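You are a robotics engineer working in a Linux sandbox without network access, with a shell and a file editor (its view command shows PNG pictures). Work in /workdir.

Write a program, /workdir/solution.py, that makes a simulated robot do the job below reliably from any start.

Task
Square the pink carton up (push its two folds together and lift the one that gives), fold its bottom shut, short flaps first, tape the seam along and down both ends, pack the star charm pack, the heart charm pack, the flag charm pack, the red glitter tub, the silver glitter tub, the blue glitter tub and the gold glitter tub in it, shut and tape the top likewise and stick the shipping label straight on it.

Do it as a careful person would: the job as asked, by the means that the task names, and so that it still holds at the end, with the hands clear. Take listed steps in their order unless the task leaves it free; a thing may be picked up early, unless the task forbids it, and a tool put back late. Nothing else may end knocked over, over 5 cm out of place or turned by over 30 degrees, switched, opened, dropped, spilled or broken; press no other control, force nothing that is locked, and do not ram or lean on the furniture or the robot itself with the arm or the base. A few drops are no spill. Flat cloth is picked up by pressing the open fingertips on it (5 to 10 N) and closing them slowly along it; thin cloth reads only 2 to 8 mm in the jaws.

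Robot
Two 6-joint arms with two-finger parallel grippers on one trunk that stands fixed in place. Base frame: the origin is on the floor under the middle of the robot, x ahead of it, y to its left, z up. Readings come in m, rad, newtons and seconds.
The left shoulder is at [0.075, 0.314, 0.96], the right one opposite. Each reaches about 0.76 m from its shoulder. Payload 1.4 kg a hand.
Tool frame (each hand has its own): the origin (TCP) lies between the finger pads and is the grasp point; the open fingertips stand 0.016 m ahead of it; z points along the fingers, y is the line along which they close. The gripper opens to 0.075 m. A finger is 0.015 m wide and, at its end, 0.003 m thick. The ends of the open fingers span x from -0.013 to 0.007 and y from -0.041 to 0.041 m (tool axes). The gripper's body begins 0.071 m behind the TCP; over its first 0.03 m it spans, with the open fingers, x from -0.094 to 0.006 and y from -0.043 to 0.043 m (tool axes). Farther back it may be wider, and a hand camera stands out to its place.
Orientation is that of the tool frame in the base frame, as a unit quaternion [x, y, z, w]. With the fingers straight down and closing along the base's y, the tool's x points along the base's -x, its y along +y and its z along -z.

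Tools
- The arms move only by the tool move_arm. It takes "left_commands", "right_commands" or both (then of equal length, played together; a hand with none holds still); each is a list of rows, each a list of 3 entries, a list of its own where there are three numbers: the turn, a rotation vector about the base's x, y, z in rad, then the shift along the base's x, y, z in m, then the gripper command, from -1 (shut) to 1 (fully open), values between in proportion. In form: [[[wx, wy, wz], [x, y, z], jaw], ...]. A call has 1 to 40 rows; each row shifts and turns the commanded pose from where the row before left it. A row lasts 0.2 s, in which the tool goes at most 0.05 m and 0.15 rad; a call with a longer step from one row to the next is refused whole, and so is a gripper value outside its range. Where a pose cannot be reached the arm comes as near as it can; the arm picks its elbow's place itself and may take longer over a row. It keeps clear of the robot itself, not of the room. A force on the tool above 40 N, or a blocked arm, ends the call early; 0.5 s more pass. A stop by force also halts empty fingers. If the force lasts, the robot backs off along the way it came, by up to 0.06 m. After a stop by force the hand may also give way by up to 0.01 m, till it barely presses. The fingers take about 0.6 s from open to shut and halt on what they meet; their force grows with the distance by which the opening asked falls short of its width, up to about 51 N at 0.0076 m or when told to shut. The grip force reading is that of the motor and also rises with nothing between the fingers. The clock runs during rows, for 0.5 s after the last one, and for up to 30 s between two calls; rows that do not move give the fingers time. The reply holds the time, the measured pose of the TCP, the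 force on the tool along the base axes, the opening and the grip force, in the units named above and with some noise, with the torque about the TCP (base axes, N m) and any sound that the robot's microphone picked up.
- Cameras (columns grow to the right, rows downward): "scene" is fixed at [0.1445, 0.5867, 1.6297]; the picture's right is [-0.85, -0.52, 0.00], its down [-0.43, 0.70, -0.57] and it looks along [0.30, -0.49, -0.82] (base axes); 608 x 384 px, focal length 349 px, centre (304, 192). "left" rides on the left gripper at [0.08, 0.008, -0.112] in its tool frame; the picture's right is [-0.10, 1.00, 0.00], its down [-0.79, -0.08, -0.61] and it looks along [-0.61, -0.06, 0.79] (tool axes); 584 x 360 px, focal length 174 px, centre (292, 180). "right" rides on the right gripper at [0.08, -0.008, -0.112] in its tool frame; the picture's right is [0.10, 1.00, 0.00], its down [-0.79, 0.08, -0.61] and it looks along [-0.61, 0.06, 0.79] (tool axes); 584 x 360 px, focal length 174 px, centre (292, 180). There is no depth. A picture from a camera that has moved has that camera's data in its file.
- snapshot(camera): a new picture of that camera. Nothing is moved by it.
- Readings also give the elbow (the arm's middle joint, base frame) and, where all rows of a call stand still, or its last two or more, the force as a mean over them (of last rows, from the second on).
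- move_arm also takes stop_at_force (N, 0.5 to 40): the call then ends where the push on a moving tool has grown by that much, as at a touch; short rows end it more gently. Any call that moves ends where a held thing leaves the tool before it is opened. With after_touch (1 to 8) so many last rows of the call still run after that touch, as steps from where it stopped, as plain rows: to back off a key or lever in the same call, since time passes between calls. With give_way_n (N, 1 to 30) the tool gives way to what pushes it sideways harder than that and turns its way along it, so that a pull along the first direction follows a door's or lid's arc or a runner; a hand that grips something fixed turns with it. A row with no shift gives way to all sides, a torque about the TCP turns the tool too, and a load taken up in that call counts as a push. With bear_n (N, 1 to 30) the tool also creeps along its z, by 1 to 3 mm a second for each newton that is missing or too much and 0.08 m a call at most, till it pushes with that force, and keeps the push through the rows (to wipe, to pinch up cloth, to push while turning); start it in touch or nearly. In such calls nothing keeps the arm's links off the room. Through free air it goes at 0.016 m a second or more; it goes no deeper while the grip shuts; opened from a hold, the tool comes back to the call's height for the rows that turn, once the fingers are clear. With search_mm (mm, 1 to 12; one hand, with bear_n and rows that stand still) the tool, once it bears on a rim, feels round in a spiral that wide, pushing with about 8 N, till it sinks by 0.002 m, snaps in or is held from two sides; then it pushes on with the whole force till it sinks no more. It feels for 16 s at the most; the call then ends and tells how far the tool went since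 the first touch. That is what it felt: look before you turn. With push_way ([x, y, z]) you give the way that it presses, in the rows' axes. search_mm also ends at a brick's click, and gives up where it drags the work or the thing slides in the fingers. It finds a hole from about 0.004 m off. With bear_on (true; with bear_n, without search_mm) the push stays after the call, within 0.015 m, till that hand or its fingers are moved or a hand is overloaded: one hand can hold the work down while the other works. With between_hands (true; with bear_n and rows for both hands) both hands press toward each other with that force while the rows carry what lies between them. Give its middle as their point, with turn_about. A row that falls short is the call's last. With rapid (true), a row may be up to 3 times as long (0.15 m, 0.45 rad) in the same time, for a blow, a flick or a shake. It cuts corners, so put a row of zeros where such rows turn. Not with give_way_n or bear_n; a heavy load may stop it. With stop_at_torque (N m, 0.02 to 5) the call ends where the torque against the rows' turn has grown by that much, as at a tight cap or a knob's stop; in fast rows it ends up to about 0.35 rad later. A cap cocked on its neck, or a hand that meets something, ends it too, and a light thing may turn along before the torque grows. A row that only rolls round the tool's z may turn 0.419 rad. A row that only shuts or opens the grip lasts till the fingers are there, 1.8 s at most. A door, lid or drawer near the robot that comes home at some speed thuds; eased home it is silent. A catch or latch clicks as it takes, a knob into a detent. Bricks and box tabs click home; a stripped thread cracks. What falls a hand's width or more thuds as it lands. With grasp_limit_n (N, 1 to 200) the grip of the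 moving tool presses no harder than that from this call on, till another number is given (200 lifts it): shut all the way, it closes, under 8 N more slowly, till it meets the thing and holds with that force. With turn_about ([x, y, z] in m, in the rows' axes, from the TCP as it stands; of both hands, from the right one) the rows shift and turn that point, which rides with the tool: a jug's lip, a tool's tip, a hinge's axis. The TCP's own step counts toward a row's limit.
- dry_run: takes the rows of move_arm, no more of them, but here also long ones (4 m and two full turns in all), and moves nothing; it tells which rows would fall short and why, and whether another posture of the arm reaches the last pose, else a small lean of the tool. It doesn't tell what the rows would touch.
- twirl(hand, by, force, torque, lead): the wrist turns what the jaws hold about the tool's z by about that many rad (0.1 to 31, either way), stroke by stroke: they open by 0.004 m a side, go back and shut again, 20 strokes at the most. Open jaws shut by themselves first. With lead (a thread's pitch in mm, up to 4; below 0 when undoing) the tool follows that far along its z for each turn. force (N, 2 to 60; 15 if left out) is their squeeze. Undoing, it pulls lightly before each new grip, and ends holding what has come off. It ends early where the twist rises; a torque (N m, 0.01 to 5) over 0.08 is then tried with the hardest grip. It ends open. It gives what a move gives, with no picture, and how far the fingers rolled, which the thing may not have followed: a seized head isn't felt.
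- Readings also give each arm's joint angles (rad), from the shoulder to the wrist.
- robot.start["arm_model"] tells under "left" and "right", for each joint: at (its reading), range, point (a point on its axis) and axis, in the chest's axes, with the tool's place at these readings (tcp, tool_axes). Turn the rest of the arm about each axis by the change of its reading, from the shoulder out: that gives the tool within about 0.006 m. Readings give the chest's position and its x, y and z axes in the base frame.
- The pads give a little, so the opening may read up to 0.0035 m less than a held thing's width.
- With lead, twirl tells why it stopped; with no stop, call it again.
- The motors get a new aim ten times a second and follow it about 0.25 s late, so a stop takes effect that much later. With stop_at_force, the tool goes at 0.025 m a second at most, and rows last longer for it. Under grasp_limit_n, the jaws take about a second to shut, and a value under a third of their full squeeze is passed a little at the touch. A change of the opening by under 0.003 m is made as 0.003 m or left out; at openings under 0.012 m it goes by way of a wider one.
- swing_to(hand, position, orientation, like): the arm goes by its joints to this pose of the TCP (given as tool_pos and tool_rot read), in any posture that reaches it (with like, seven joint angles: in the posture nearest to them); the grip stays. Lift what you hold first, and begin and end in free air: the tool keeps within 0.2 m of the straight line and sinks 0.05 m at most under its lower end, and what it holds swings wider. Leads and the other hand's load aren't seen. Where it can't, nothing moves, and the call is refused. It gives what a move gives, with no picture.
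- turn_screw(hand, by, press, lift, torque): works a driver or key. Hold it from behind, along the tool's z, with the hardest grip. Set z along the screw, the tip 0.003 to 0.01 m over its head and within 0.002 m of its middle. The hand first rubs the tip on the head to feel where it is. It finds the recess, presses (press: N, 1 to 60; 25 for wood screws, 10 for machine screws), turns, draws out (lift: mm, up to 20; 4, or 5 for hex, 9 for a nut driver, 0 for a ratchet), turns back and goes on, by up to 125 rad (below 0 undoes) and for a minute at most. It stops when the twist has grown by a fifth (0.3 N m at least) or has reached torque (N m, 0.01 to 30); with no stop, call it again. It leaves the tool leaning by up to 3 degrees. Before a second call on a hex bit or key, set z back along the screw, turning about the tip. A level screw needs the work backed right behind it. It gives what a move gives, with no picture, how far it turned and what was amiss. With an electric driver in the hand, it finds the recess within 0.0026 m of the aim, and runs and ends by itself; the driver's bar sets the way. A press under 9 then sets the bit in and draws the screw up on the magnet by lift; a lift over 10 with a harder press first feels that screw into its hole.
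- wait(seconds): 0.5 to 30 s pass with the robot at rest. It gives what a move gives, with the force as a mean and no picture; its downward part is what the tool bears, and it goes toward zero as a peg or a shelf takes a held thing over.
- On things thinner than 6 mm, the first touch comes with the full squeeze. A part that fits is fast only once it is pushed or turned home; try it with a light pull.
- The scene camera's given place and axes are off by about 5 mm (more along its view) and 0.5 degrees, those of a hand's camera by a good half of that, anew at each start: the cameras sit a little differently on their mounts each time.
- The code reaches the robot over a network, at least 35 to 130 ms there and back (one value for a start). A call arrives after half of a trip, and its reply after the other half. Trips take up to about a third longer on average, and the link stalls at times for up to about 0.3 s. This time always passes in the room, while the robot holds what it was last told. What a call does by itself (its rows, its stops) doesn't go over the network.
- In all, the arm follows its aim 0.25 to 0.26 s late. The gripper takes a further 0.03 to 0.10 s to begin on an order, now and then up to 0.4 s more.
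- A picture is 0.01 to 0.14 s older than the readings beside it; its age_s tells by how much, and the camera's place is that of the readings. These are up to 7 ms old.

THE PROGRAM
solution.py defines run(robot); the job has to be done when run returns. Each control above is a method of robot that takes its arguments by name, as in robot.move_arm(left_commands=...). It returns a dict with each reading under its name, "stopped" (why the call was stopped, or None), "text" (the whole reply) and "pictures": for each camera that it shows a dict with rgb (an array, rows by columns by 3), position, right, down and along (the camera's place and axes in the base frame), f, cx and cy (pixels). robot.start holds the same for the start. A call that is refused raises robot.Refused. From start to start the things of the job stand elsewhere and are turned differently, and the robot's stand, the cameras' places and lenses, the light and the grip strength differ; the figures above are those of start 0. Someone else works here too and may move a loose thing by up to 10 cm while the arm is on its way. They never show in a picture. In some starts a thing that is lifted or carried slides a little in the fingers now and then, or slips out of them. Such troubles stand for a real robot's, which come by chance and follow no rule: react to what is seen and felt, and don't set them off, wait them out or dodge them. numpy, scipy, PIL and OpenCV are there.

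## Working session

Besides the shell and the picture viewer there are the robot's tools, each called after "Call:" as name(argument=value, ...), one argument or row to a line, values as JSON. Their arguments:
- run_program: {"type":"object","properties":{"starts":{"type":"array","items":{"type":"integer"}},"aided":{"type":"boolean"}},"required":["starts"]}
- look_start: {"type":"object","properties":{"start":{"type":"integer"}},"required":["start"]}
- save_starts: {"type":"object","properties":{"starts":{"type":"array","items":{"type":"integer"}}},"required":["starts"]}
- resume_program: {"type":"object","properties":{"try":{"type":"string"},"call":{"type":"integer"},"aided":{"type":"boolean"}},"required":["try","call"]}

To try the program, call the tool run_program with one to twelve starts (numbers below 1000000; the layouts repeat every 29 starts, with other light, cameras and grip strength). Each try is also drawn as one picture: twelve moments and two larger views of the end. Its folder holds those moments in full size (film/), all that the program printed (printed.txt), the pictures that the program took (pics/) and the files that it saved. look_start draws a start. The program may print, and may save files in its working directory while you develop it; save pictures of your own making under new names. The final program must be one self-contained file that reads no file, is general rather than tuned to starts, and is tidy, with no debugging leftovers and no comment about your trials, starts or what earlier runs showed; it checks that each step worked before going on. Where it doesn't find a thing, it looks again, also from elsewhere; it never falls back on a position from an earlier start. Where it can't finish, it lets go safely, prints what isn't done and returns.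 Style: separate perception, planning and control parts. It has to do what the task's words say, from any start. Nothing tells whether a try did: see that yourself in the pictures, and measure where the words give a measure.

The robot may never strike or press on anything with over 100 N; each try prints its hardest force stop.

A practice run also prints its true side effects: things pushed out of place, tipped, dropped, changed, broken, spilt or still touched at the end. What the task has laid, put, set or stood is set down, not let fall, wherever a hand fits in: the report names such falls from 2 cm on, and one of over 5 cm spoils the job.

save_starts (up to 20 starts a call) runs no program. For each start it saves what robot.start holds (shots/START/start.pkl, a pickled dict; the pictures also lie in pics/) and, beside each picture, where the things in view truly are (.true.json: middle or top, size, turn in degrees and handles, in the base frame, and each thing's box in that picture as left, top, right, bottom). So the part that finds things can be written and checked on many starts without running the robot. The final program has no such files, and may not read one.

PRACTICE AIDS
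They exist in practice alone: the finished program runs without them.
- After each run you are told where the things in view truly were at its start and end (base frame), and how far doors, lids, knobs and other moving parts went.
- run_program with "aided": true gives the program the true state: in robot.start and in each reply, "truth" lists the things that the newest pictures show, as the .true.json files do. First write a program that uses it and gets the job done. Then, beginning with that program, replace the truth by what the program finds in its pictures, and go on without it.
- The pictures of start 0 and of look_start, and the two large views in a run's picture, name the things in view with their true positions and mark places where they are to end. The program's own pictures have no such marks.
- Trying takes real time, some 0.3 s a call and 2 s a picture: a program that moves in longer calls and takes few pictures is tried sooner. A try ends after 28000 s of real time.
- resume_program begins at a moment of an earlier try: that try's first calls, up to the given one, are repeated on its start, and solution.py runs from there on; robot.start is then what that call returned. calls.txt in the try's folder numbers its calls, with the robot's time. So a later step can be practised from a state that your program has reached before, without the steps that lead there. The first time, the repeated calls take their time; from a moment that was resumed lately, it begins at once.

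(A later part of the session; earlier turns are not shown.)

```bash
cd /workdir; cat prog/a_geometry.py prog/b_things.py
```

```text
"""Squares up a flat carton, tapes its bottom, packs it, tapes its top and labels it, with two soft arms."""
import copy
import itertools
import re
from dataclasses import dataclass, replace

import cv2
import numpy as np

# ---------------------------------------------------------------------------------------------------------------------
# Geometry and kinematics. Lengths are in metres; angles are in degrees, except joint values and rotation vectors.
# ---------------------------------------------------------------------------------------------------------------------

HANDS = ("left", "right")
SIDE = {"left": 1.0, "right": -1.0}
OTHER = {"left": "right", "right": "left"}
X, Y, Z = np.eye(3)
DOWN = np.diag([-1.0, 1.0, -1.0])
TABLE = 0.74


def vec(*values):
    return np.array(values, float)


def unit(v):
    return np.asarray(v, float) / np.linalg.norm(v)


def sin(angle):
    return np.sin(np.radians(angle))


def cos(angle):
    return np.cos(np.radians(angle))


def bearing(v):
    return np.degrees(np.arctan2(v[1], v[0]))


def wrap(angle, period=360.0):
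    return (angle + period / 2) % period - period / 2


def matrix(turn):
    return cv2.Rodrigues(np.asarray(turn, float))[0]


def rot(axis, angle):
    return matrix(np.asarray(axis, float) * np.radians(angle))


def rotvec(R):
    skew = vec(R[2, 1] - R[1, 2], R[0, 2] - R[2, 0], R[1, 0] - R[0, 1]) / 2
    return skew if np.trace(R) > 2.9999 else cv2.Rodrigues(np.ascontiguousarray(R))[0].ravel()


def frame(p=(0, 0, 0), R=None):
    T = np.eye(4)
    T[:3, 3] = p
    if R is not None:
        T[:3, :3] = R
    return T


def twist(values):
    """The small displacement given by a shift and a rotation vector."""
    return frame(values[:3], matrix(values[3:]))


def upright(place, yaw, height=TABLE):
    return frame((place[0], place[1], height), rot(Z, yaw))


def inv(T):
    return frame(-T[:3, :3].T @ T[:3, 3], T[:3, :3].T)


def apply(T, points):
    return np.asarray(points, float) @ T[:3, :3].T + T[:3, 3]


def shifted(T, shift):
    return frame(T[:3, 3] + shift, T[:3, :3])


def backed(T, distance):
    """A tool's pose drawn back along its own z."""
    return shifted(T, -distance * T[:3, 2])


def axes(z, x=None, y=None):
    """The orientation with its z exactly and its x or y as nearly as given."""
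    z = unit(z)
    x = np.cross(y, z) if x is None else np.asarray(x, float)
    x = unit(x - np.dot(x, z) * z)
    return np.column_stack([x, np.cross(z, x), z])


def pointing(yaw=0.0, pitch=0.0, roll=0.0, spin=0.0):
    """A tool's orientation: pitched forward from straight down, leant to the left by roll, turned to a yaw."""
    return rot(Z, yaw) @ rot(Y, -pitch) @ rot(X, roll) @ DOWN @ rot(Z, spin)


def blend(A, B, s):
    return frame(A[:3, 3] + s * (B[:3, 3] - A[:3, 3]), matrix(s * rotvec(B[:3, :3] @ A[:3, :3].T)) @ A[:3, :3])


def gap(A, B):
    """Distance and angle (rad) between two poses."""
    return np.linalg.norm(B[:3, 3] - A[:3, 3]), np.linalg.norm(rotvec(B[:3, :3] @ A[:3, :3].T))


def block(low, high):
    return np.array(list(itertools.product(*zip(low, high))), float)


def drum(centre, radius, low, high, corners=24):
    around = np.linspace(0, 360, corners, endpoint=False)
    return np.array([(centre[0] + radius * cos(a), centre[1] + radius * sin(a), z) for z in (low, high) for a in around])


class Arm:
    """Closed-form kinematics of one arm; joint values as the robot reads them, without the fixed third."""

    LOW = vec(-2.583, -1.536, 0.035, -1.536, 0.035, -2.059)
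    HIGH = vec(3.019, 2.059, 3.054, 1.536, 3.107, 2.059)
    UPPER, FORE, FORE_TILT = 0.264, np.hypot(0.245, 0.06), np.arctan2(0.06, 0.245)
    WRIST, TCP = 0.074, vec(0.044, 0.0, 0.1663)
    STIFFNESS = vec(320, 320, 320, 16, 14, 10.5)
    FLEX = vec(0, 0, 0, 0.009, 0.011, 0.018)
    EFFORT = vec(7, 7, 7, 2.2, 1.8, 0.8)
    AHEAD = np.array([[0.0, 0, 1], [0, 1, 0], [-1, 0, 0]])

    def __init__(self, hand):
        self.sign = -SIDE[hand]
        self.base = vec(0.06, 0.3 * SIDE[hand], 0.96)

    def links(self, q):
        """Shoulder, elbow, wrist pitch and wrist centre points, and the tool's pose."""
        R = matrix(Z * self.sign * q[0])
        shoulder = self.base + R @ (0.02 * X)
        R = R @ matrix(Y * q[1])
        elbow = shoulder + R @ (self.UPPER * Z)
        R = R @ matrix(Y * (q[2] - np.pi / 2))
        pitch = elbow + R @ vec(0.245, 0, 0.06)
        R = R @ matrix(Y * q[3])
        centre = pitch + R @ (self.WRIST * X)
        R = R @ matrix(Z * self.sign * (np.pi / 2 - q[4])) @ matrix(X * self.sign * q[5]) @ self.AHEAD
        return shoulder, elbow, pitch, centre, frame(centre + R @ self.TCP, R)

    def pose(self, q):
        return self.links(q)[-1]

    def jacobian(self, q):
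        shoulder, elbow, pitch, centre, T = self.links(q)
        level = vec(-np.sin(self.sign * q[0]), np.cos(q[0]), 0)
        wrist = np.cross(level, unit(centre - pitch))
        pivots = np.array([self.base, shoulder, elbow, pitch, centre, centre])
        turns = np.array([self.sign * Z, level, level, level, self.sign * wrist, self.sign * T[:3, 2]])
        return np.hstack([np.cross(turns, T[:3, 3] - pivots), turns]).T

    def torques(self, q, point, force):
        """The joint torques of a force at a point of the tool."""
        return self.jacobian(q).T @ np.r_[force, np.cross(self.pose(q)[:3, :3] @ point, force)]

    def sag(self, q):
        """How far the wrist bends under the hand's own weight, unseen by the motors."""
        return self.FLEX * self.torques(q, vec(-0.03, 0, -0.09), -9.5 * Z)

    def solve(self, T):
        """Joint values for a pose and the least room (rad) they have to their ends; negative if out of reach."""
        R = T[:3, :3]
        w = T[:3, 3] - R @ self.TCP - self.base
        heading = np.arctan2(w[1], w[0])
        M = matrix(-heading * Z) @ R @ self.AHEAD.T
        pitch = np.arctan2(-M[2, 0], M[0, 0])
        yaw = np.arcsin(min(1.0, max(-1.0, M[1, 0])))
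        roll = np.arctan2(-M[1, 2], M[1, 1])
        if pitch < -np.pi / 2:
            pitch += 2 * np.pi
        r = np.hypot(w[0], w[1]) - 0.02 - self.WRIST * np.cos(pitch)
        h = w[2] + self.WRIST * np.sin(pitch)
        cosine = (r * r + h * h - self.UPPER ** 2 - self.FORE ** 2) / (2 * self.UPPER * self.FORE)
        bend = np.arccos(min(1.0, max(-1.0, cosine)))
        q2 = np.arctan2(r, h) - np.arctan2(self.FORE * np.sin(bend), self.UPPER + self.FORE * np.cos(bend))
        q3 = bend + self.FORE_TILT
        q = vec(self.sign * heading, q2, q3, pitch - q2 - q3 + np.pi / 2, np.pi / 2 - self.sign * yaw, self.sign * roll)
        room = min((q - self.LOW).min(), (self.HIGH - q).min(), bend - 0.1)
        return q, (room if cosine < 1 else 0.9 - cosine)

    def displaced(self, T, change):
        """The pose that the tool has when the joints differ by this much from those that give T."""
        q = self.solve(T)[0]
        return self.pose(q + change) @ inv(self.pose(q)) @ T


ARMS = {hand: Arm(hand) for hand in HANDS}


@dataclass
class Bias:
    """How the truth differs from an arm's readings: joint offsets, a shift, and the camera's place on the tool."""

    arm: Arm
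    mount: np.ndarray
    offsets: np.ndarray
    shift: np.ndarray

    def true(self, read, change=0.0):
        q = self.arm.solve(read)[0]
        return shifted(self.arm.displaced(read, self.offsets + self.arm.sag(q) + change), self.shift)

    def read(self, true, change=0.0):
        T = shifted(true, -self.shift)
        return self.arm.displaced(T, change - self.offsets - self.arm.sag(self.arm.solve(T)[0]))
from a_geometry import *

# ---------------------------------------------------------------------------------------------------------------------
# Models of the robot's hands and of the things of the job
# ---------------------------------------------------------------------------------------------------------------------

TIP = vec(0.0, 0.0, 0.016)
TIP_CORNERS = block((-0.008, -0.003, 0.016), (0.007, 0.003, 0.016))[::2]
HAND_BALLS = np.array([(-0.035, 0.0, -0.052, 0.036), (-0.044, 0.0, -0.1, 0.052), (-0.044, 0.0, -0.14, 0.045),
                       (0.03, 0.0, -0.125, 0.022), (0.085, 0.0, -0.12, 0.028)])
FINGER_BALLS = np.array([(-0.002, 0.002, 0.009, 0.008), (-0.008, 0.005, -0.008, 0.014), (-0.02, 0.006, -0.03, 0.023)])


def balls(hand, q, opening, load=()):
    """Spheres (x, y, z, radius) that wrap a forearm, its hand and what it carries."""
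    _, elbow, pitch, centre, T = ARMS[hand].links(q)
    fingers = [(FINGER_BALLS + [0, opening / 2, 0, 0]) * [1, side, 1, 1] for side in (1, -1)]
    local = np.vstack([HAND_BALLS, *fingers, np.reshape(load, (-1, 4))])
    arm = [[*(elbow + s * (pitch - elbow)), 0.045] for s in np.linspace(0, 1, 5)] + [[*centre, 0.045]]
    return np.vstack([np.column_stack([apply(T, local[:, :3]), local[:, 3]]), arm])


def finger_parts(opening):
    """The two fingers as a camera sees them, each in two convex pieces, in the tool's frame."""
    def section(depth, thickness):
        return block((-0.008 - 0.93 * depth, 0.0006, 0.016 - depth), (0.004, thickness, 0.016 - depth))[::2]

    tip, middle, root = section(0, 0.003), section(0.025, 0.0077), section(0.062, 0.023)
    return [(np.vstack(ends) + Y * opening / 2) * [1, side, 1] for side in (1, -1) for ends in ((tip, middle), (middle, root))]


def hand_parts(opening):
    roots = [block((-0.07, opening / 2, -0.072), (0.0, opening / 2 + 0.024, -0.046)) * [1, side, 1] for side in (1, -1)]
    body = [block((-0.094, -0.05, -0.095), (-0.004, 0.05, -0.062)), block((-0.075, -0.03, -0.15), (-0.01, 0.03, -0.09))]
    return finger_parts(opening) + roots + body


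class Solid:
    """A box-shaped obstacle between two corners given in a frame."""

    def __init__(self, T, low, high):
        self.pose, self.back, self.low, self.high = T, inv(T), np.array(low, float), np.array(high, float)

    def corners(self):
        return apply(self.pose, block(self.low, self.high))

    def distance(self, points):
        p = apply(self.back, points)
        beyond = np.maximum(self.low - p, p - self.high)
        return np.linalg.norm(np.maximum(beyond, 0), axis=-1) + np.minimum(beyond.max(-1), 0)


LONG, SHORT, WALL, FLAP, BOARD, SLOT = 0.22, 0.15, 0.102, 0.076, 0.0037, 0.003
SIDES = ("left", "right", "near", "far")


@dataclass(frozen=True)
class Carton:
    """The carton. Its frame lies in the rim of the end being worked on, x along the long walls, z out of that end.

    Standing, that end is up and `place` is under its middle; lying, it faces the robot at a yaw of -90 and `place`
    is the middle of the lower wall. `lean` is how far the short walls are from square, nearly 90 when it is flat.
    """

    place: tuple
    yaw: float
    lean: float = 0.0
    standing: bool = True
    floored: bool = False
    flaps: tuple = (0.0, 0.0, 0.0, 0.0)

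    def folded(self, **angles):
        return replace(self, flaps=tuple(angles.get(side, angle) for side, angle in zip(SIDES, self.flaps)))

    def angle(self, side):
        return self.flaps[SIDES.index(side)]

    def across(self):
        return vec(sin(self.lean), cos(self.lean), 0)

    def depth(self):
        return WALL + (BOARD / 2 if self.floored else FLAP)

    def frame(self):
        if self.standing:
            return upright(self.place, self.yaw, TABLE + self.depth())
        lower = upright(self.place, self.yaw, TABLE + BOARD) @ frame(R=rot(X, 90))
        return lower @ frame(self.across() * SHORT / 2 + Z * WALL / 2)

    def hinge(self, side):
        """The frame of a wall's upper hinge in the carton's own: y out of the wall, z along the open flap."""
        sign = 1 if side in ("left", "far") else -1
        if side in ("left", "right"):
            return frame(sign * (self.across() * SHORT / 2 + BOARD / 2 * Y), axes(Z, y=sign * Y))
        normal = sign * np.cross(self.across(), Z)
        return frame(sign * LONG / 2 * X + BOARD / 2 * normal - 0.004 * Z, axes(Z, y=normal))

    def flap(self, side, angle=None):
        """The frame of a flap folded inward by an angle: y out of its outer face, z from its hinge to its edge."""
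        return self.frame() @ self.hinge(side) @ frame(R=rot(X, self.angle(side) if angle is None else angle))

    def parts(self):
        """The corners of the walls, of the flaps at the working end and of those at the other, four of each."""
        walls, upper, lower, whole = [], [], [], self.frame()
        for side, angle in zip(SIDES, self.flaps):
            hinge = whole @ self.hinge(side)
            half, height = (LONG / 2, WALL) if side in ("left", "right") else (SHORT / 2, WALL - 0.008)
            flap = block((SLOT - half, -BOARD / 2, 0), (half - SLOT, BOARD / 2, FLAP))
            walls.append(apply(hinge, block((-half, -BOARD / 2, -height), (half, BOARD / 2, 0))))
            upper.append(apply(hinge @ frame(R=rot(X, angle)), flap))
            lower.append(apply(hinge @ frame(-height * Z, rot(X, 90 if self.floored else 180)), flap))
        return walls + upper + lower

    def upper_face(self):
        """The faces that are up while the carton lies flat."""
        return [part[[2, 3, 6, 7]] for part in self.parts()[::2]]

    def solid(self):
        points = apply(inv(self.frame()), np.vstack(self.parts()))
        return Solid(self.frame(), points.min(0), points.max(0))


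def disc(u, v):
    return np.hypot(u, v)


def square(u, v):
    return np.maximum(abs(u), abs(v))


def oblong(u, v):
    return np.maximum(abs(u) - 0.015, abs(v))


@dataclass(frozen=True)
class Kind:
    """A thing that is known by its top: its height, half its width, and rings (from, to, colour) round its middle."""

    name: str
    height: float
    half: float
    shape: object
    zones: tuple
    symmetry: float = 0.0


def pack(name, ground, emblem):
    zones = (-1, 0.008, emblem), (0.018, 0.0235, ground), (0.0235, 0.0265, "edge"), (0.027, 0.032, "not " + ground)
    return Kind(name + " charm pack", 0.026, 0.025, square, zones, 90.0)


def tub(name, lid):
    zones = (0.009, 0.015, lid), (0.017, 0.02, "pale"), (0.019, 0.022, "edge"), (0.023, 0.028, "not pale")
    return Kind(name + " glitter tub", 0.036, 0.02, disc, zones + ((0.021, 0.026, "not " + lid),))


GOODS = (pack("star", "teal", "pale"), pack("heart", "cream", "red"), pack("flag", "charcoal", "red"),
         tub("red", "red"), tub("silver", "white"), tub("blue", "blue"), tub("gold", "yellow"))
LABEL = Kind("shipping label", 0.075, 0.045, oblong,
             ((-1, 0.022, "pale"), (0.025, 0.029, "white"), (0.0285, 0.0315, "edge"), (0.032, 0.038, "not pale")), 180.0)
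ROLL = Kind("tape roll", 0.053, 0.051, disc, ((0.01, 0.027, "blue"), (0.036, 0.048, "orange"), (0.049, 0.053, "edge")))


@dataclass(frozen=True)
class Thing:
    kind: Kind
    place: np.ndarray
    yaw: float = 0.0

    def solid(self):
        half = self.kind.half
        return Solid(upright(self.place, self.yaw), (-half, -half, 0), (half, half, self.kind.height))


def feeder(label):
    """The box that holds the label out toward the robot, and the label's free end."""
    T = upright(label.place, wrap(label.yaw, 180))
    return [Solid(T, (-0.022, -0.06, 0), (0.1, 0.06, LABEL.height)), Solid(T, (-0.046, -0.031, 0.068), (0, 0.031, 0.08))]


class Gun:
    """The tape gun in its own frame: x from the handle toward the roller, z along the roll's axis, up as it lies."""

    HEIGHT, WEIGHT, WIDTH = TABLE + 0.029, 3.6, 0.023
    HUB, ROLLER, BALANCE, HANDLE_Y = vec(0.038, 0.01, 0), vec(0.1435, -0.0525, 0), vec(0.03, 0, 0), -0.017
    BALLS = np.array([(0.036, 0.0115, 0, 0.058), (0.135, -0.045, 0, 0.034), (0.09, -0.02, 0, 0.04),
                      *[(x, -0.017, 0, 0.02) for x in (-0.05, -0.08, -0.11, -0.14)]])
    ROLL, CORE = drum(HUB, 0.054, -0.027, 0.023), drum(HUB, 0.0365, 0.0225, 0.023)
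    HANDLE = np.vstack([block((-0.152, -0.017 - y, -z), (-0.024, -0.017 + y, z)) for y, z in ((0.011, 0.01), (0.005, 0.016))])

    @classmethod
    def parts(cls, G):
        return {"orange": [apply(G, cls.ROLL)], "blue": [apply(G, cls.CORE), apply(G, cls.HANDLE)]}

    @classmethod
    def spheres(cls, G):
        return np.column_stack([apply(G, cls.BALLS[:, :3]), cls.BALLS[:, 3]])

    @staticmethod
    def solids(G):
        return [Solid(G, (-0.016, -0.04, -0.029), (0.088, 0.063, 0.029)), Solid(G, (0.08, -0.063, -0.029), (0.154, 0, 0.029)),
                Solid(G, (-0.153, -0.029, -0.029), (0.0, -0.005, 0.017))]
```

```bash
cd /workdir; cat prog/e_routes.py prog/f_poses.py
```

```text
from d_finders import *

# ---------------------------------------------------------------------------------------------------------------------
# Planning: ways through free air
# ---------------------------------------------------------------------------------------------------------------------

TABLE_TOP = Solid(frame(), (0.1, -1.5, 0.0), (1.5, 1.5, TABLE))
STAND = [Solid(frame(), (-0.5, -0.5, 0.0), (0.165, 0.5, 0.89)), Solid(frame(), (-0.3, -0.37, 0.0), (0.13, 0.37, 1.04))]
FURNITURE = [TABLE_TOP, *STAND]
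ROW_SHIFT, ROW_TURN = 0.041, 0.123


def clearance(own, solids, other=None):
    """The least room between spheres and the solids or another set of spheres."""
    least = min((solid.distance(own[:, :3]) - own[:, 3]).min() for solid in solids)
    if other is not None:
        apart = np.linalg.norm(own[:, None, :3] - other[:, :3], axis=2) - own[:, 3:] - other[:, 3]
        least = min(least, apart.min())
    return least


def route(hand, start, goal, solids, opening, load=(), other=None, margin=0.03):
    """Poses that lead from start to goal by the joints, with the arm raised as much as the obstacles ask for,
    and how much of the wanted room is missing on the way."""
    arm = ARMS[hand]
    a, b = arm.solve(start)[0], arm.solve(goal)[0]

    def free(q):
        return clearance(balls(hand, q, opening, load), solids, other)

    s = np.linspace(0, 1, 33)
    first, last = min(margin, free(a) - 0.002), min(margin, free(b) - 0.002)
    wanted = np.minimum(np.interp(s, [0.05, 0.2], [first, margin]), np.interp(s, [0.8, 0.95], [margin, last]))
    missing, way = np.inf, None
    for rise, delay in [(0, 0)] + list(itertools.product((0.07, 0.14, 0.22, 0.32, 0.45, 0.6), (0, 0.2))):
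        along = np.clip((s - delay) / (1 - 2 * delay), 0, 1)
        path = a + np.outer(along * along * (3 - 2 * along) if delay else along, b - a)
        path[:, 1] -= rise * np.sin(np.pi * s).clip(0) ** 0.7
        short = max(room - free(q) for room, q in zip(wanted, path))
        if short < missing - 0.002:
            missing, way = short, path
        if missing <= 0:
            break
    poses = [arm.pose(q) for q in way]
    length = np.cumsum([0] + [max(shift / ROW_SHIFT, turn / ROW_TURN) for shift, turn in map(gap, poses, poses[1:])])
    marks = np.linspace(0, length[-1], int(np.ceil(length[-1])) + 1)[1:-1]
    return [arm.pose(vec(*(np.interp(mark, length, joint) for joint in way.T))) for mark in marks] + [goal], missing
from e_routes import *

# ---------------------------------------------------------------------------------------------------------------------
# Planning: where the hands look from, and where things are put
# ---------------------------------------------------------------------------------------------------------------------

REST = {hand: frame((0.3, 0.42 * SIDE[hand], 0.98), pointing(0, 20)) for hand in HANDS}
# Joint values that show the flat carton under widely different turns of each wrist joint.
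CALIBRATION = {"left": [(0.72, -0.03, 2.58, -0.67, 1.26, -1.58), (0.38, -0.25, 2.28, 0.17, 0.86, -0.66),
                        (0.14, 0.72, 1.28, 1.02, 0.6, 0.34), (1.02, 0.94, 1.03, 0.26, 1.57, 1.59),
                        (0.5, 0.13, 2.58, -0.6, 1.26, 1.69), (1.03, 0.69, 0.9, 1.17, 2.18, 0.06),
                        (1.14, 1.27, 0.67, 0.06, 2.15, -0.92)],
               "right": [(-0.32, 0.02, 2.58, -0.75, 1.69, -1.56), (-0.66, 0.07, 2.07, 0.48, 1.0, -0.82),
                         (-0.91, 0.63, 1.66, 0.93, 0.44, -0.46), (-0.12, 0.66, 1.41, 1.22, 1.03, 0.39),
                         (1.06, 0.61, 1.61, 0.93, 2.56, -0.74), (0.86, 0.36, 1.88, 0.77, 2.56, 1.1),
                         (0.6, 0.0, 2.57, -0.64, 1.84, 1.56)]}
OVER_GOODS = [frame((x, 0.12, z), pointing(0, pitch)) for x, z, pitch in ((0.32, 0.92, 0), (0.46, 0.92, 12), (0.56, 0.93, 26))]
OVER_GUN = [frame((x, -0.56, 0.95), pointing(-20, pitch)) for x, pitch in ((0.36, 8), (0.5, 24))]
UNSURVEYED = FURNITURE + [Solid(frame(), (0.2, -1, 0), (1, 1, 0.83)), Solid(frame(), (0.6, -0.6, 0), (1, 0.1, 1.05))]
HOVER = 0.07 * Z


@dataclass
class Scene:
    """What is known of the table. `goods` holds what is still to be packed; `gun` is None while it is in the hand."""

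    carton: Carton
    goods: dict
    gun: np.ndarray
    label: Thing
    front: float
    clutter: list

    def solids(self, *without):
        """All obstacles but the named ones."""
        named = {"table": [TABLE_TOP], "carton": [self.carton.solid()], "gun": [] if self.gun is None else Gun.solids(self.gun)}
        named.update((kind, [thing.solid()]) for kind, thing in self.goods.items())
        return STAND + self.clutter + [solid for name in named if name not in without for solid in named[name]]

    def bench(self):
        """The place, within reach of both hands, at which the carton is worked on."""
        return vec(np.clip(self.front + 0.17, 0.445, 0.5), -0.165)

    def working_room(self):
        """What the carton sweeps as it is turned round and over."""
        return [Solid(upright(self.bench(), 0), (-x, -y, 0), (x, y, 0.2)) for x, y in ((0.15, 0.13), (0.09, 0.165))]


def room(hand, *poses):
    return min(ARMS[hand].solve(T)[1] for T in poses)


def spheres_at(hand, T, opening, load=()):
    return balls(hand, ARMS[hand].solve(T)[0], opening, load)


def swept(hand, poses, opening):
    """Boxes round those parts of a hand that come down among the things on the table."""
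    low = [ball for T in poses for ball in spheres_at(hand, T, opening) if ball[2] - ball[3] < TABLE + 0.075]
    return [Solid(frame(ball[:3]), -ball[3] - vec(0, 0, 0.012), (ball[3], ball[3], 0.1)) for ball in low]


def merit(hand, poses, solids, opening, enough=0.012):
    """How comfortable poses are: 1 when they are well within reach and clear of the solids, under 0 when they are not."""
    reach = room(hand, *poses) / 0.25 - 0.2
    if reach < 0:
        return reach - 10
    free = min(clearance(spheres_at(hand, T, opening), solids) for T in poses) / enough + 0.4
    return min(reach, 1) * min(free, 1) if free > 0 else free


def eye(target, distance, R):
    """The pose in which a hand's camera sees a point from a distance, clear of its own fingers."""
    return frame(np.asarray(target) - R @ (vec(0.08, 0, -0.112) + distance * vec(-sin(12), 0, cos(12))), R)


def vantage(hand, carton, solids):
    """A pose from which a hand sees the whole carton from its own side."""
    target = np.vstack(carton.parts()).mean(0)
    options = [eye(target, distance, pointing(-SIDE[hand] * yaw, pitch))
               for distance in (0.38, 0.42, 0.34) for pitch in (35, 45, 25) for yaw in (60, 50, 70, 40)]
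    return max(options, key=lambda T: merit(hand, [T], solids, 0.075, 0.06))


def opening_for(thing):
    return min(2 * thing.kind.half + 0.024, 0.075)


def hover(T):
    """Above a grasp, and for a slanting one somewhat nearer."""
    return shifted(T, HOVER - 0.02 * T[:3, 2] * [1, 1, 0])


def comfort(hand, thing, T, solids):
    return merit(hand, [T, hover(T)], solids, opening_for(thing))


def best_grasp(hand, thing, solids):
    """The most comfortable way to take a thing from above by two opposite sides, and its merit.

    Far things are taken with the hand slanting, nearer than by their middle, and if need be a little askew.
    """
    yaws = sorted(wrap(thing.yaw + np.arange(0, 360, thing.kind.symmetry or 15)), key=lambda yaw: abs(yaw + 25 * SIDE[hand]))
    best = -np.inf, None
    for pitch, askew, worth in ((12, 0, 1), (0, 0, 1), (24, 0, 1), (-15, 0, 1), (36, 0, 0.95), (44, 0, 0.9), (50, 0, 0.8),
                                (50, 12, 0.5), (50, -12, 0.5)):
        short = (thing.kind.half - 0.016) * (pitch > 45)
        for yaw in yaws:
            if best[0] < worth:
                T = upright(thing.place, yaw + askew) @ frame((-short, 0, 0.0225), pointing(0, pitch))
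                value = comfort(hand, thing, T, solids)
                best = max(best, (min(value, value * worth), T), key=lambda option: option[0])
    return best[::-1]


def best_release(hand, thing, grasp, places, solids, fits):
    """Where among the places a thing held in a grasp is best set down: the thing as it then stands, and the pose."""
    held, best = inv(upright(thing.place, thing.yaw)) @ grasp, (0.0, None, None)
    for rank, place in enumerate(places):
        worth = 1 - 0.5 * rank / len(places)
        for turn in (0, 20, -20, 40, -40, 60, -60):
            there, T = Thing(thing.kind, place, thing.yaw + turn), upright(place, thing.yaw + turn) @ held
            if best[0] < worth and (value := worth * comfort(hand, there, T, solids)) > best[0]:
                best = max(best, (value * fits(there), there, T), key=lambda option: option[0])
    return best[1:]


def footprint(thing):
    return np.array([[*thing.place, TABLE + 0.02, thing.kind.half * (1.3 if thing.kind.symmetry else 1)]])


def free_places(thing, scene, wanted, keep_out):
    """Places on the table with room round them, from the nearest to the one wanted on."""
    places = grid((scene.front + 0.055, -0.1), (scene.front + 0.37, 0.45), TABLE + 0.02, 0.015).reshape(-1, 3)
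    size = footprint(thing)[0, 3]
    free = np.min([solid.distance(places) for solid in scene.solids("table", thing.kind)], 0) - size
    allowed = np.min([solid.distance(places) for solid in keep_out], 0) > size + 0.008
    cost = np.linalg.norm(places[:, :2] - wanted, axis=1) + 10 * (0.03 - free).clip(0)
    return [places[k, :2] for k in np.argsort(cost) if allowed[k] and free[k] > 0.01][:60]


def gun_grip(way):
    """The tool in the gun's frame: for carrying with a given pitch, or for taping with the camera over the roll."""
    return frame((-0.055, Gun.HANDLE_Y, -0.006), pointing(180, -28) if way == "taping" else pointing(0, way))


def gun_merit(G, way, scene):
    T = G @ gun_grip(way)
    return merit("right", [T, hover(T)], scene.solids("table", "gun"), 0.06)


def gun_berth(scene, way, taping, keep_out):
    """A place to which the gun can be carried in a grip, out of the way, and if asked for, be taken up for taping."""
    solids, best = scene.solids("table", "gun") + keep_out, (0.1, None)
    dispenser = Solid(upright((scene.front + 0.27, scene.gun[1, 3] - 0.15), 0), (0, -1, 0), (1, 0, 0.1))
    for x, y, yaw in itertools.product(np.arange(0.03, 0.2, 0.02), np.arange(-0.8, -0.42, 0.02), range(-10, 60, 5)):
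        G = upright((scene.front + x, y), yaw, Gun.HEIGHT) @ inv(frame(gun_grip(0)[:3, 3] * [1, 1, 0]))
        if room("right", G @ gun_grip("taping" if taping else way)) > 0.2:
            value = min(clearance(Gun.spheres(G), solids + [dispenser]) / 0.03, 1 - 0.3 * gap(G, scene.gun)[0])
            if value > best[0]:
                value *= min(gun_merit(G, grip, scene) for grip in (way, "taping")[:1 + taping])
                best = (value, G) if value > best[0] else best
    return best[1]


# ---------------------------------------------------------------------------------------------------------------------
# Planning: the hands on the carton
# ---------------------------------------------------------------------------------------------------------------------


def fingertip(p, R, at=(0.0, 0.0)):
    """The pose that brings a point of the fingertips' end to p."""
    return frame(p, R) @ frame(-TIP - vec(*at, 0))


def touching(p, normal, R):
    """The pose in which the shut fingertips touch a surface at p."""
    return fingertip(p - min((TIP_CORNERS - TIP) @ R.T @ normal) * normal, R)


class Folds:
    """Poses at the two folds of the lying carton, by y and z across it; the right fingers cradle theirs as it rises."""

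    LEFT, RIGHT, CRADLE, ARM = LONG / 2 + 0.002, -LONG / 2 - SHORT - 0.002, 0.05, SHORT + 0.002

    def __init__(self, carton):
        self.frame = upright(carton.place, carton.yaw + 90)
        self.across, self.hinge = self.frame[:3, 1], vec(-LONG / 2, 0.003)
        self.x, self.pitch, self.ease = np.interp(carton.place[0], [0.35, 0.5], [0.03, -0.02]), 20.0, 0.0
        while self.pitch < 40 and room("left", shifted(self.left(), HOVER)) < 0.25:
            self.pitch += 2
        while self.ease < 1.2 and room("right", shifted(self.right(), HOVER), self.lifting(60)[0]) < 0.12:
            self.ease += 0.1

    def left(self):
        """The left fingertip on the table beside its fold."""
        return self.frame @ fingertip((self.x, self.LEFT + 0.01, 0), pointing(15, self.pitch, -38), (0.007, -0.003))

    def right(self, y=RIGHT - 0.012, z=0.005, angle=0.0):
        """The corner of the right hand's lower finger at a point: to begin with, as high as the notch in the fold."""
        risen = ramp(angle, 25, 75)
        R = pointing((12 - 8 * self.ease) * (1 - risen), 25 + 2 * self.ease - 10 * risen * (1 - self.ease), self.roll(angle))
        return self.frame @ fingertip((self.x, y, z), R, (-0.008, -self.CRADLE / 2))

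    def roll(self, angle):
        return np.interp(angle, [20, 60, 90, 145], vec(35, 45, 45, 20) - self.ease * vec(9, 7, 0, 0))

    def room(self):
        """What the two hands take up beside the folds."""
        return swept("left", [self.left(), shifted(self.left(), 0.02 * self.across)], 0) + \
            swept("right", [self.right(), shifted(self.right(), -0.02 * self.across)], self.CRADLE)

    def feel(self, T):
        """Takes the place of the hinge from the pose in which the right finger touches its fold."""
        fold = apply(inv(self.frame) @ T, TIP + [-0.008, -self.CRADLE / 2, 0])[1:]
        self.hinge = fold + self.ARM * vec(cos(2), -sin(2))

    def lifting(self, angle, out=0.0):
        """The right hand's pose and push when its wall stands at an angle to the table."""
        fold = self.hinge + self.ARM * vec(-cos(angle), sin(angle))
        risen, roll = ramp(angle, 25, 75), self.roll(angle)
        depth = risen * self.CRADLE / 2 / np.tan(np.radians(max(angle, 90) / 2)) - out
        p = fold + depth * vec(sin(roll), -cos(roll)) - ramp(angle, 60, 90) * self.CRADLE / 2 * vec(cos(roll), sin(roll))
        way = unit(vec(0, *(self.hinge + [LONG, 0] - fold)) if angle <= 100 else vec(0, 0.3, -1))
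        return self.right(*p, angle), self.frame[:3, :3] @ way * np.interp(angle, [12, 30, 60, 100, 110], [20, 10, 4, 4, 6])


FLAP_GRIP = frame((-0.055, 0, 0), axes(X, y=-Z))


def upper_flap_grip(carton):
    """Poses in which the right hand takes the near flap of the lying carton's upper wall and bends it up."""
    edge = apply(carton.flap("left"), (0, 0, FLAP))
    R = rot(Z, carton.yaw + 90) @ rot(Y, 50) @ FLAP_GRIP[:3, :3]
    around = frame(edge + 0.018 * R[:, 2] - 0.02 * R[:, 1], R)
    return backed(around, 0.06), around, frame(edge + 0.02 * R[:, 2] + rot(Z, carton.yaw + 90) @ vec(0.012, 0, 0.05), R)


def standing_grip(carton, flare, inward, rise):
    """The hand on that same flap, now the standing carton's right one."""
    hinge = carton.frame() @ frame((0, inward - SHORT / 2 - BOARD / 2, 0.003 + rise))
    return hinge @ frame(R=rot(Z, -90) @ rot(Y, 90 + flare)) @ FLAP_GRIP


def partway(carton, goal, s):
    return replace(carton, place=carton.place + s * (goal.place - carton.place), yaw=carton.yaw + s * (goal.yaw - carton.yaw))


def hinge_axes(carton, side):
    """A wall's outward normal, and the direction along it that leads away from the robot."""
    F = carton.flap(side, 0)
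    return F[:3, 1], F[:3, 0] * np.sign(F[0, 0])


def on_flap(carton, side, angle, R, reach, along, out=0.0):
    """The shut fingertips on a flap's outer face, so far from its hinge and so far along it."""
    F = carton.flap(side, angle)
    return touching(apply(F, (0, BOARD / 2 + out, reach)) + along * hinge_axes(carton, side)[1], F[:3, 1], R)


def ramping(carton, side, angle, out=0.0):
    """The sloping flank of the right hand's shut fingers on the edge of a short flap: it bears down on it steeply."""
    normal, along = hinge_axes(carton, side)
    R = axes(-Z + 0.36 * (along + normal), x=normal - 0.25 * along * (side == "near"))
    F, flank = carton.flap(side, angle), R @ vec(-sin(43), 0, -cos(43))
    up = flank / np.linalg.norm(flank - (flank @ along) * along) if flank @ F[:3, 1] < 0 else F[:3, 2]
    lift = BOARD / 2 + out + max(0, -0.015 * R[:, 0] @ F[:3, 1])
    return fingertip(apply(F, (0, lift, FLAP - 0.001)) - 0.011 * up, R, (-0.008, 0))


def overbending(carton, hand, angle, out=0.0):
    """A hand's shut fingertips on the short flap at its own side; the hand leans further where it has far to reach."""
    side, lean, forward, offset = ("near", 0.65, 0.53, 0.025) if hand == "left" else ("far", 0.47, 0.32, 0.01)
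    normal, along = hinge_axes(carton, side)
    for ease in np.arange(0, 0.5, 0.02):
        R = axes(-Z - (lean + ease * ramp(angle, 130, 70)) * normal + (forward + ease) * along,
                 x=normal - 0.3 * along * (hand == "left"))
        T = on_flap(carton, side, angle, R, 0.065, offset, out)
        if room(hand, T) > 0.25:
            break
    return T


def between_flaps(carton, height, across=-0.025, lean=22):
    """The right hand's fingertips in the gap between the short flaps, opening toward them."""
    return carton.frame() @ fingertip((0, across, height), axes(vec(0, sin(lean), -cos(lean)), x=-Y))


def flap_grip(carton, angle, off=0.0):
    """The left hand gripping the long flap at its side by the near end."""
    F, along = carton.flap("left", angle), carton.frame()[:3, 0]
    z = sin(66) * along - cos(66) * F[:3, 2]
    return frame(apply(F, (0.05 + off) * Z) - (0.088 + 0.3 * off) * along, axes(z, x=-along))


def flap_push(carton, side, angle, rest):
    """The force that holds a long flap at an angle against the spring of its crease."""
    return -carton.flap(side, angle)[:3, 1] * np.clip(0.17 * (angle - rest), 0, 0.06 * max(angle, 0) + 1.2)


def least_pitch(hand, pose, lowest, enough=0.22):
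    """The least pitch, from the lowest on, at which a hand has room in pose(pitch)."""
    return next((pitch for pitch in np.arange(lowest, lowest + 24, 1.5) if room(hand, pose(pitch)) > enough), lowest + 24)


def pressing(carton, side, angle, out=0.0):
    """A hand's shut fingertips on the long flap at its own side."""
    def pose(pitch):
        R = pointing(carton.yaw - 25, pitch) if side == "left" else pointing(carton.yaw + 15, pitch, np.interp(angle, [0, 90], [42, 35]))
        return on_flap(carton, side, angle, R, np.interp(angle, [40, 90], [0.063, 0.055]), -0.02, out)

    return pose(least_pitch(side, pose, np.interp(angle, [35, 90], [52, 40]) if side == "left" else 20))


def astride(carton, angle, height=0.0):
    """The left hand's pose and opening when its fingertips bear on both long flaps near their near ends."""
    span = SHORT + BOARD * (1 + cos(angle))
    opening = min(0.075, span - 2 * 0.057 * sin(angle))
    reach = min(FLAP, (span - opening) / 2 / sin(angle))

    def pose(pitch):
        return carton.frame() @ fingertip((-0.075, 0, reach * cos(angle) + BOARD / 2 + height), pointing(-8, pitch), (0.007, 0))

    return pose(least_pitch("left", pose, 37)), opening


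def steadying(carton, height=0.0):
    """The left hand's shut fingertips on the shut end, beside the tape's way."""
    def pose(pitch):
        return carton.frame() @ touching(vec(-0.04, 0.055, BOARD / 2 + height), Z, pointing(-45, pitch, 0, -40))

    return pose(least_pitch("left", pose, 44))


class Seam:
    """The roller's way up the far wall, along the seam and down the near wall.

    A station is (along, height, the gun's tilt, the slope of the surface, the share of the force), in the carton's frame.
    The roller is drawn over the near edge without force, since the soft wrist would snap off it.
    """

    END, TOP, TAIL = LONG / 2 + BOARD + 0.01, BOARD / 2 + 0.01, -0.054
    READY, START = (END + 0.045, 0.0, 74, 90, 0), (END, TAIL, 76, 90, 1)
    RISE = [(END, -0.028, 74, 90, 1), (END, -0.006, 72, 90, 1), (END - 0.003, TOP - 0.005, 71, 45, 1),
            (END - 0.02, TOP, 70, 0, 1), (0.07, TOP, 70, 0, 1), (0.04, TOP, 68, 0, 1)]
    RUN = [(0.0, TOP, 58, 0, 1), (-0.04, TOP, 47, 0, 1), (-0.075, TOP, 39, 0, 1), (-0.106, TOP, 36, 0, 1)]
    FALL = [(0.004 - END, TOP, 36, 0, 0.25), (-0.004 - END, TOP - 0.005, 36, -45, 0), (-0.003 - END, -0.005, 36, -90, 0),
            (-END, -0.005, 36, -90, 1), (-END, -0.03, 38, -90, 1), (-END, TAIL, 40, -90, 1)]
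    CUT = [(-LONG / 2 - BOARD - 0.01, -0.054, tilt, -90, 1) for tilt in (50, 58, 65, 72)]

    def __init__(self, carton):
        self.frame = carton.frame()

    def normal(self, station):
        return self.frame[:3, :3] @ vec(sin(station[3]), 0, cos(station[3]))

    def gun(self, station, out=0.0):
        G = self.frame @ frame((station[0], 0, station[1]), rot(Y, station[2]) @ rot(X, 90)) @ frame(-Gun.ROLLER)
        return shifted(G, out * self.normal(station))

    def miss(self, station, G):
        """How far the roller of a gun is from a station."""
        return apply(G, Gun.ROLLER) - apply(self.gun(station), Gun.ROLLER)

    def feel(self, station, G):
        """Shifts the way to where the roller has met the surface; returns by how much."""
        miss = self.miss(station, G) @ self.normal(station)
        self.frame = shifted(self.frame, miss * self.normal(station))
        return miss


class Pinch:
    """Both hands' shut fingertips on opposite walls of the carton that stands bottom up: on its sides or on its ends.

    On the ends the tips lie on with their whole edge, whose friction is enough to tilt the lifted carton.
    """

    CARRIED = 46.0

    def __init__(self, ends):
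        self.ends = ends
        self.normals = {hand: SIDE[hand] * (-X if ends else Y) for hand in HANDS}
        middle, half = (vec(0, -0.004, -0.038), LONG / 2) if ends else (vec(-0.055, 0, -0.02), SHORT / 2)
        self.middle, self.half = middle, half + BOARD

    def facing(self, hand, yaw, tilt):
        if self.ends:
            lean = 42 if hand == "left" else np.interp(yaw, [-85, -55], [38, 27])
            return pointing(yaw + 90, np.interp(tilt, [0, self.CARRIED, 90], [58, 58 - self.CARRIED, 28]), -SIDE[hand] * lean)
        if hand == "left":
            return pointing(yaw, 55, np.interp(yaw, [-58, -20], [-17, -38]), -45)
        return pointing(yaw, np.interp(yaw, [-58, -20], [-10, 25]), 32, 20)

    def poses(self, carton, out=0.0, tilt=0.0, lift=0.0):
        """The hands' poses and outward normals, with the carton tilted away from the robot on its farther lower edge."""
        edge = frame((0, SHORT / 2 + BOARD, -carton.depth()))
        F = shifted(carton.frame() @ edge @ frame(R=rot(X, -tilt)) @ inv(edge), lift * Z)
        return {hand: (touching(apply(F, self.middle + (self.half + out) * normal), F[:3, :3] @ normal,
                                self.facing(hand, carton.yaw, tilt)), F[:3, :3] @ normal) for hand, normal in self.normals.items()}
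```

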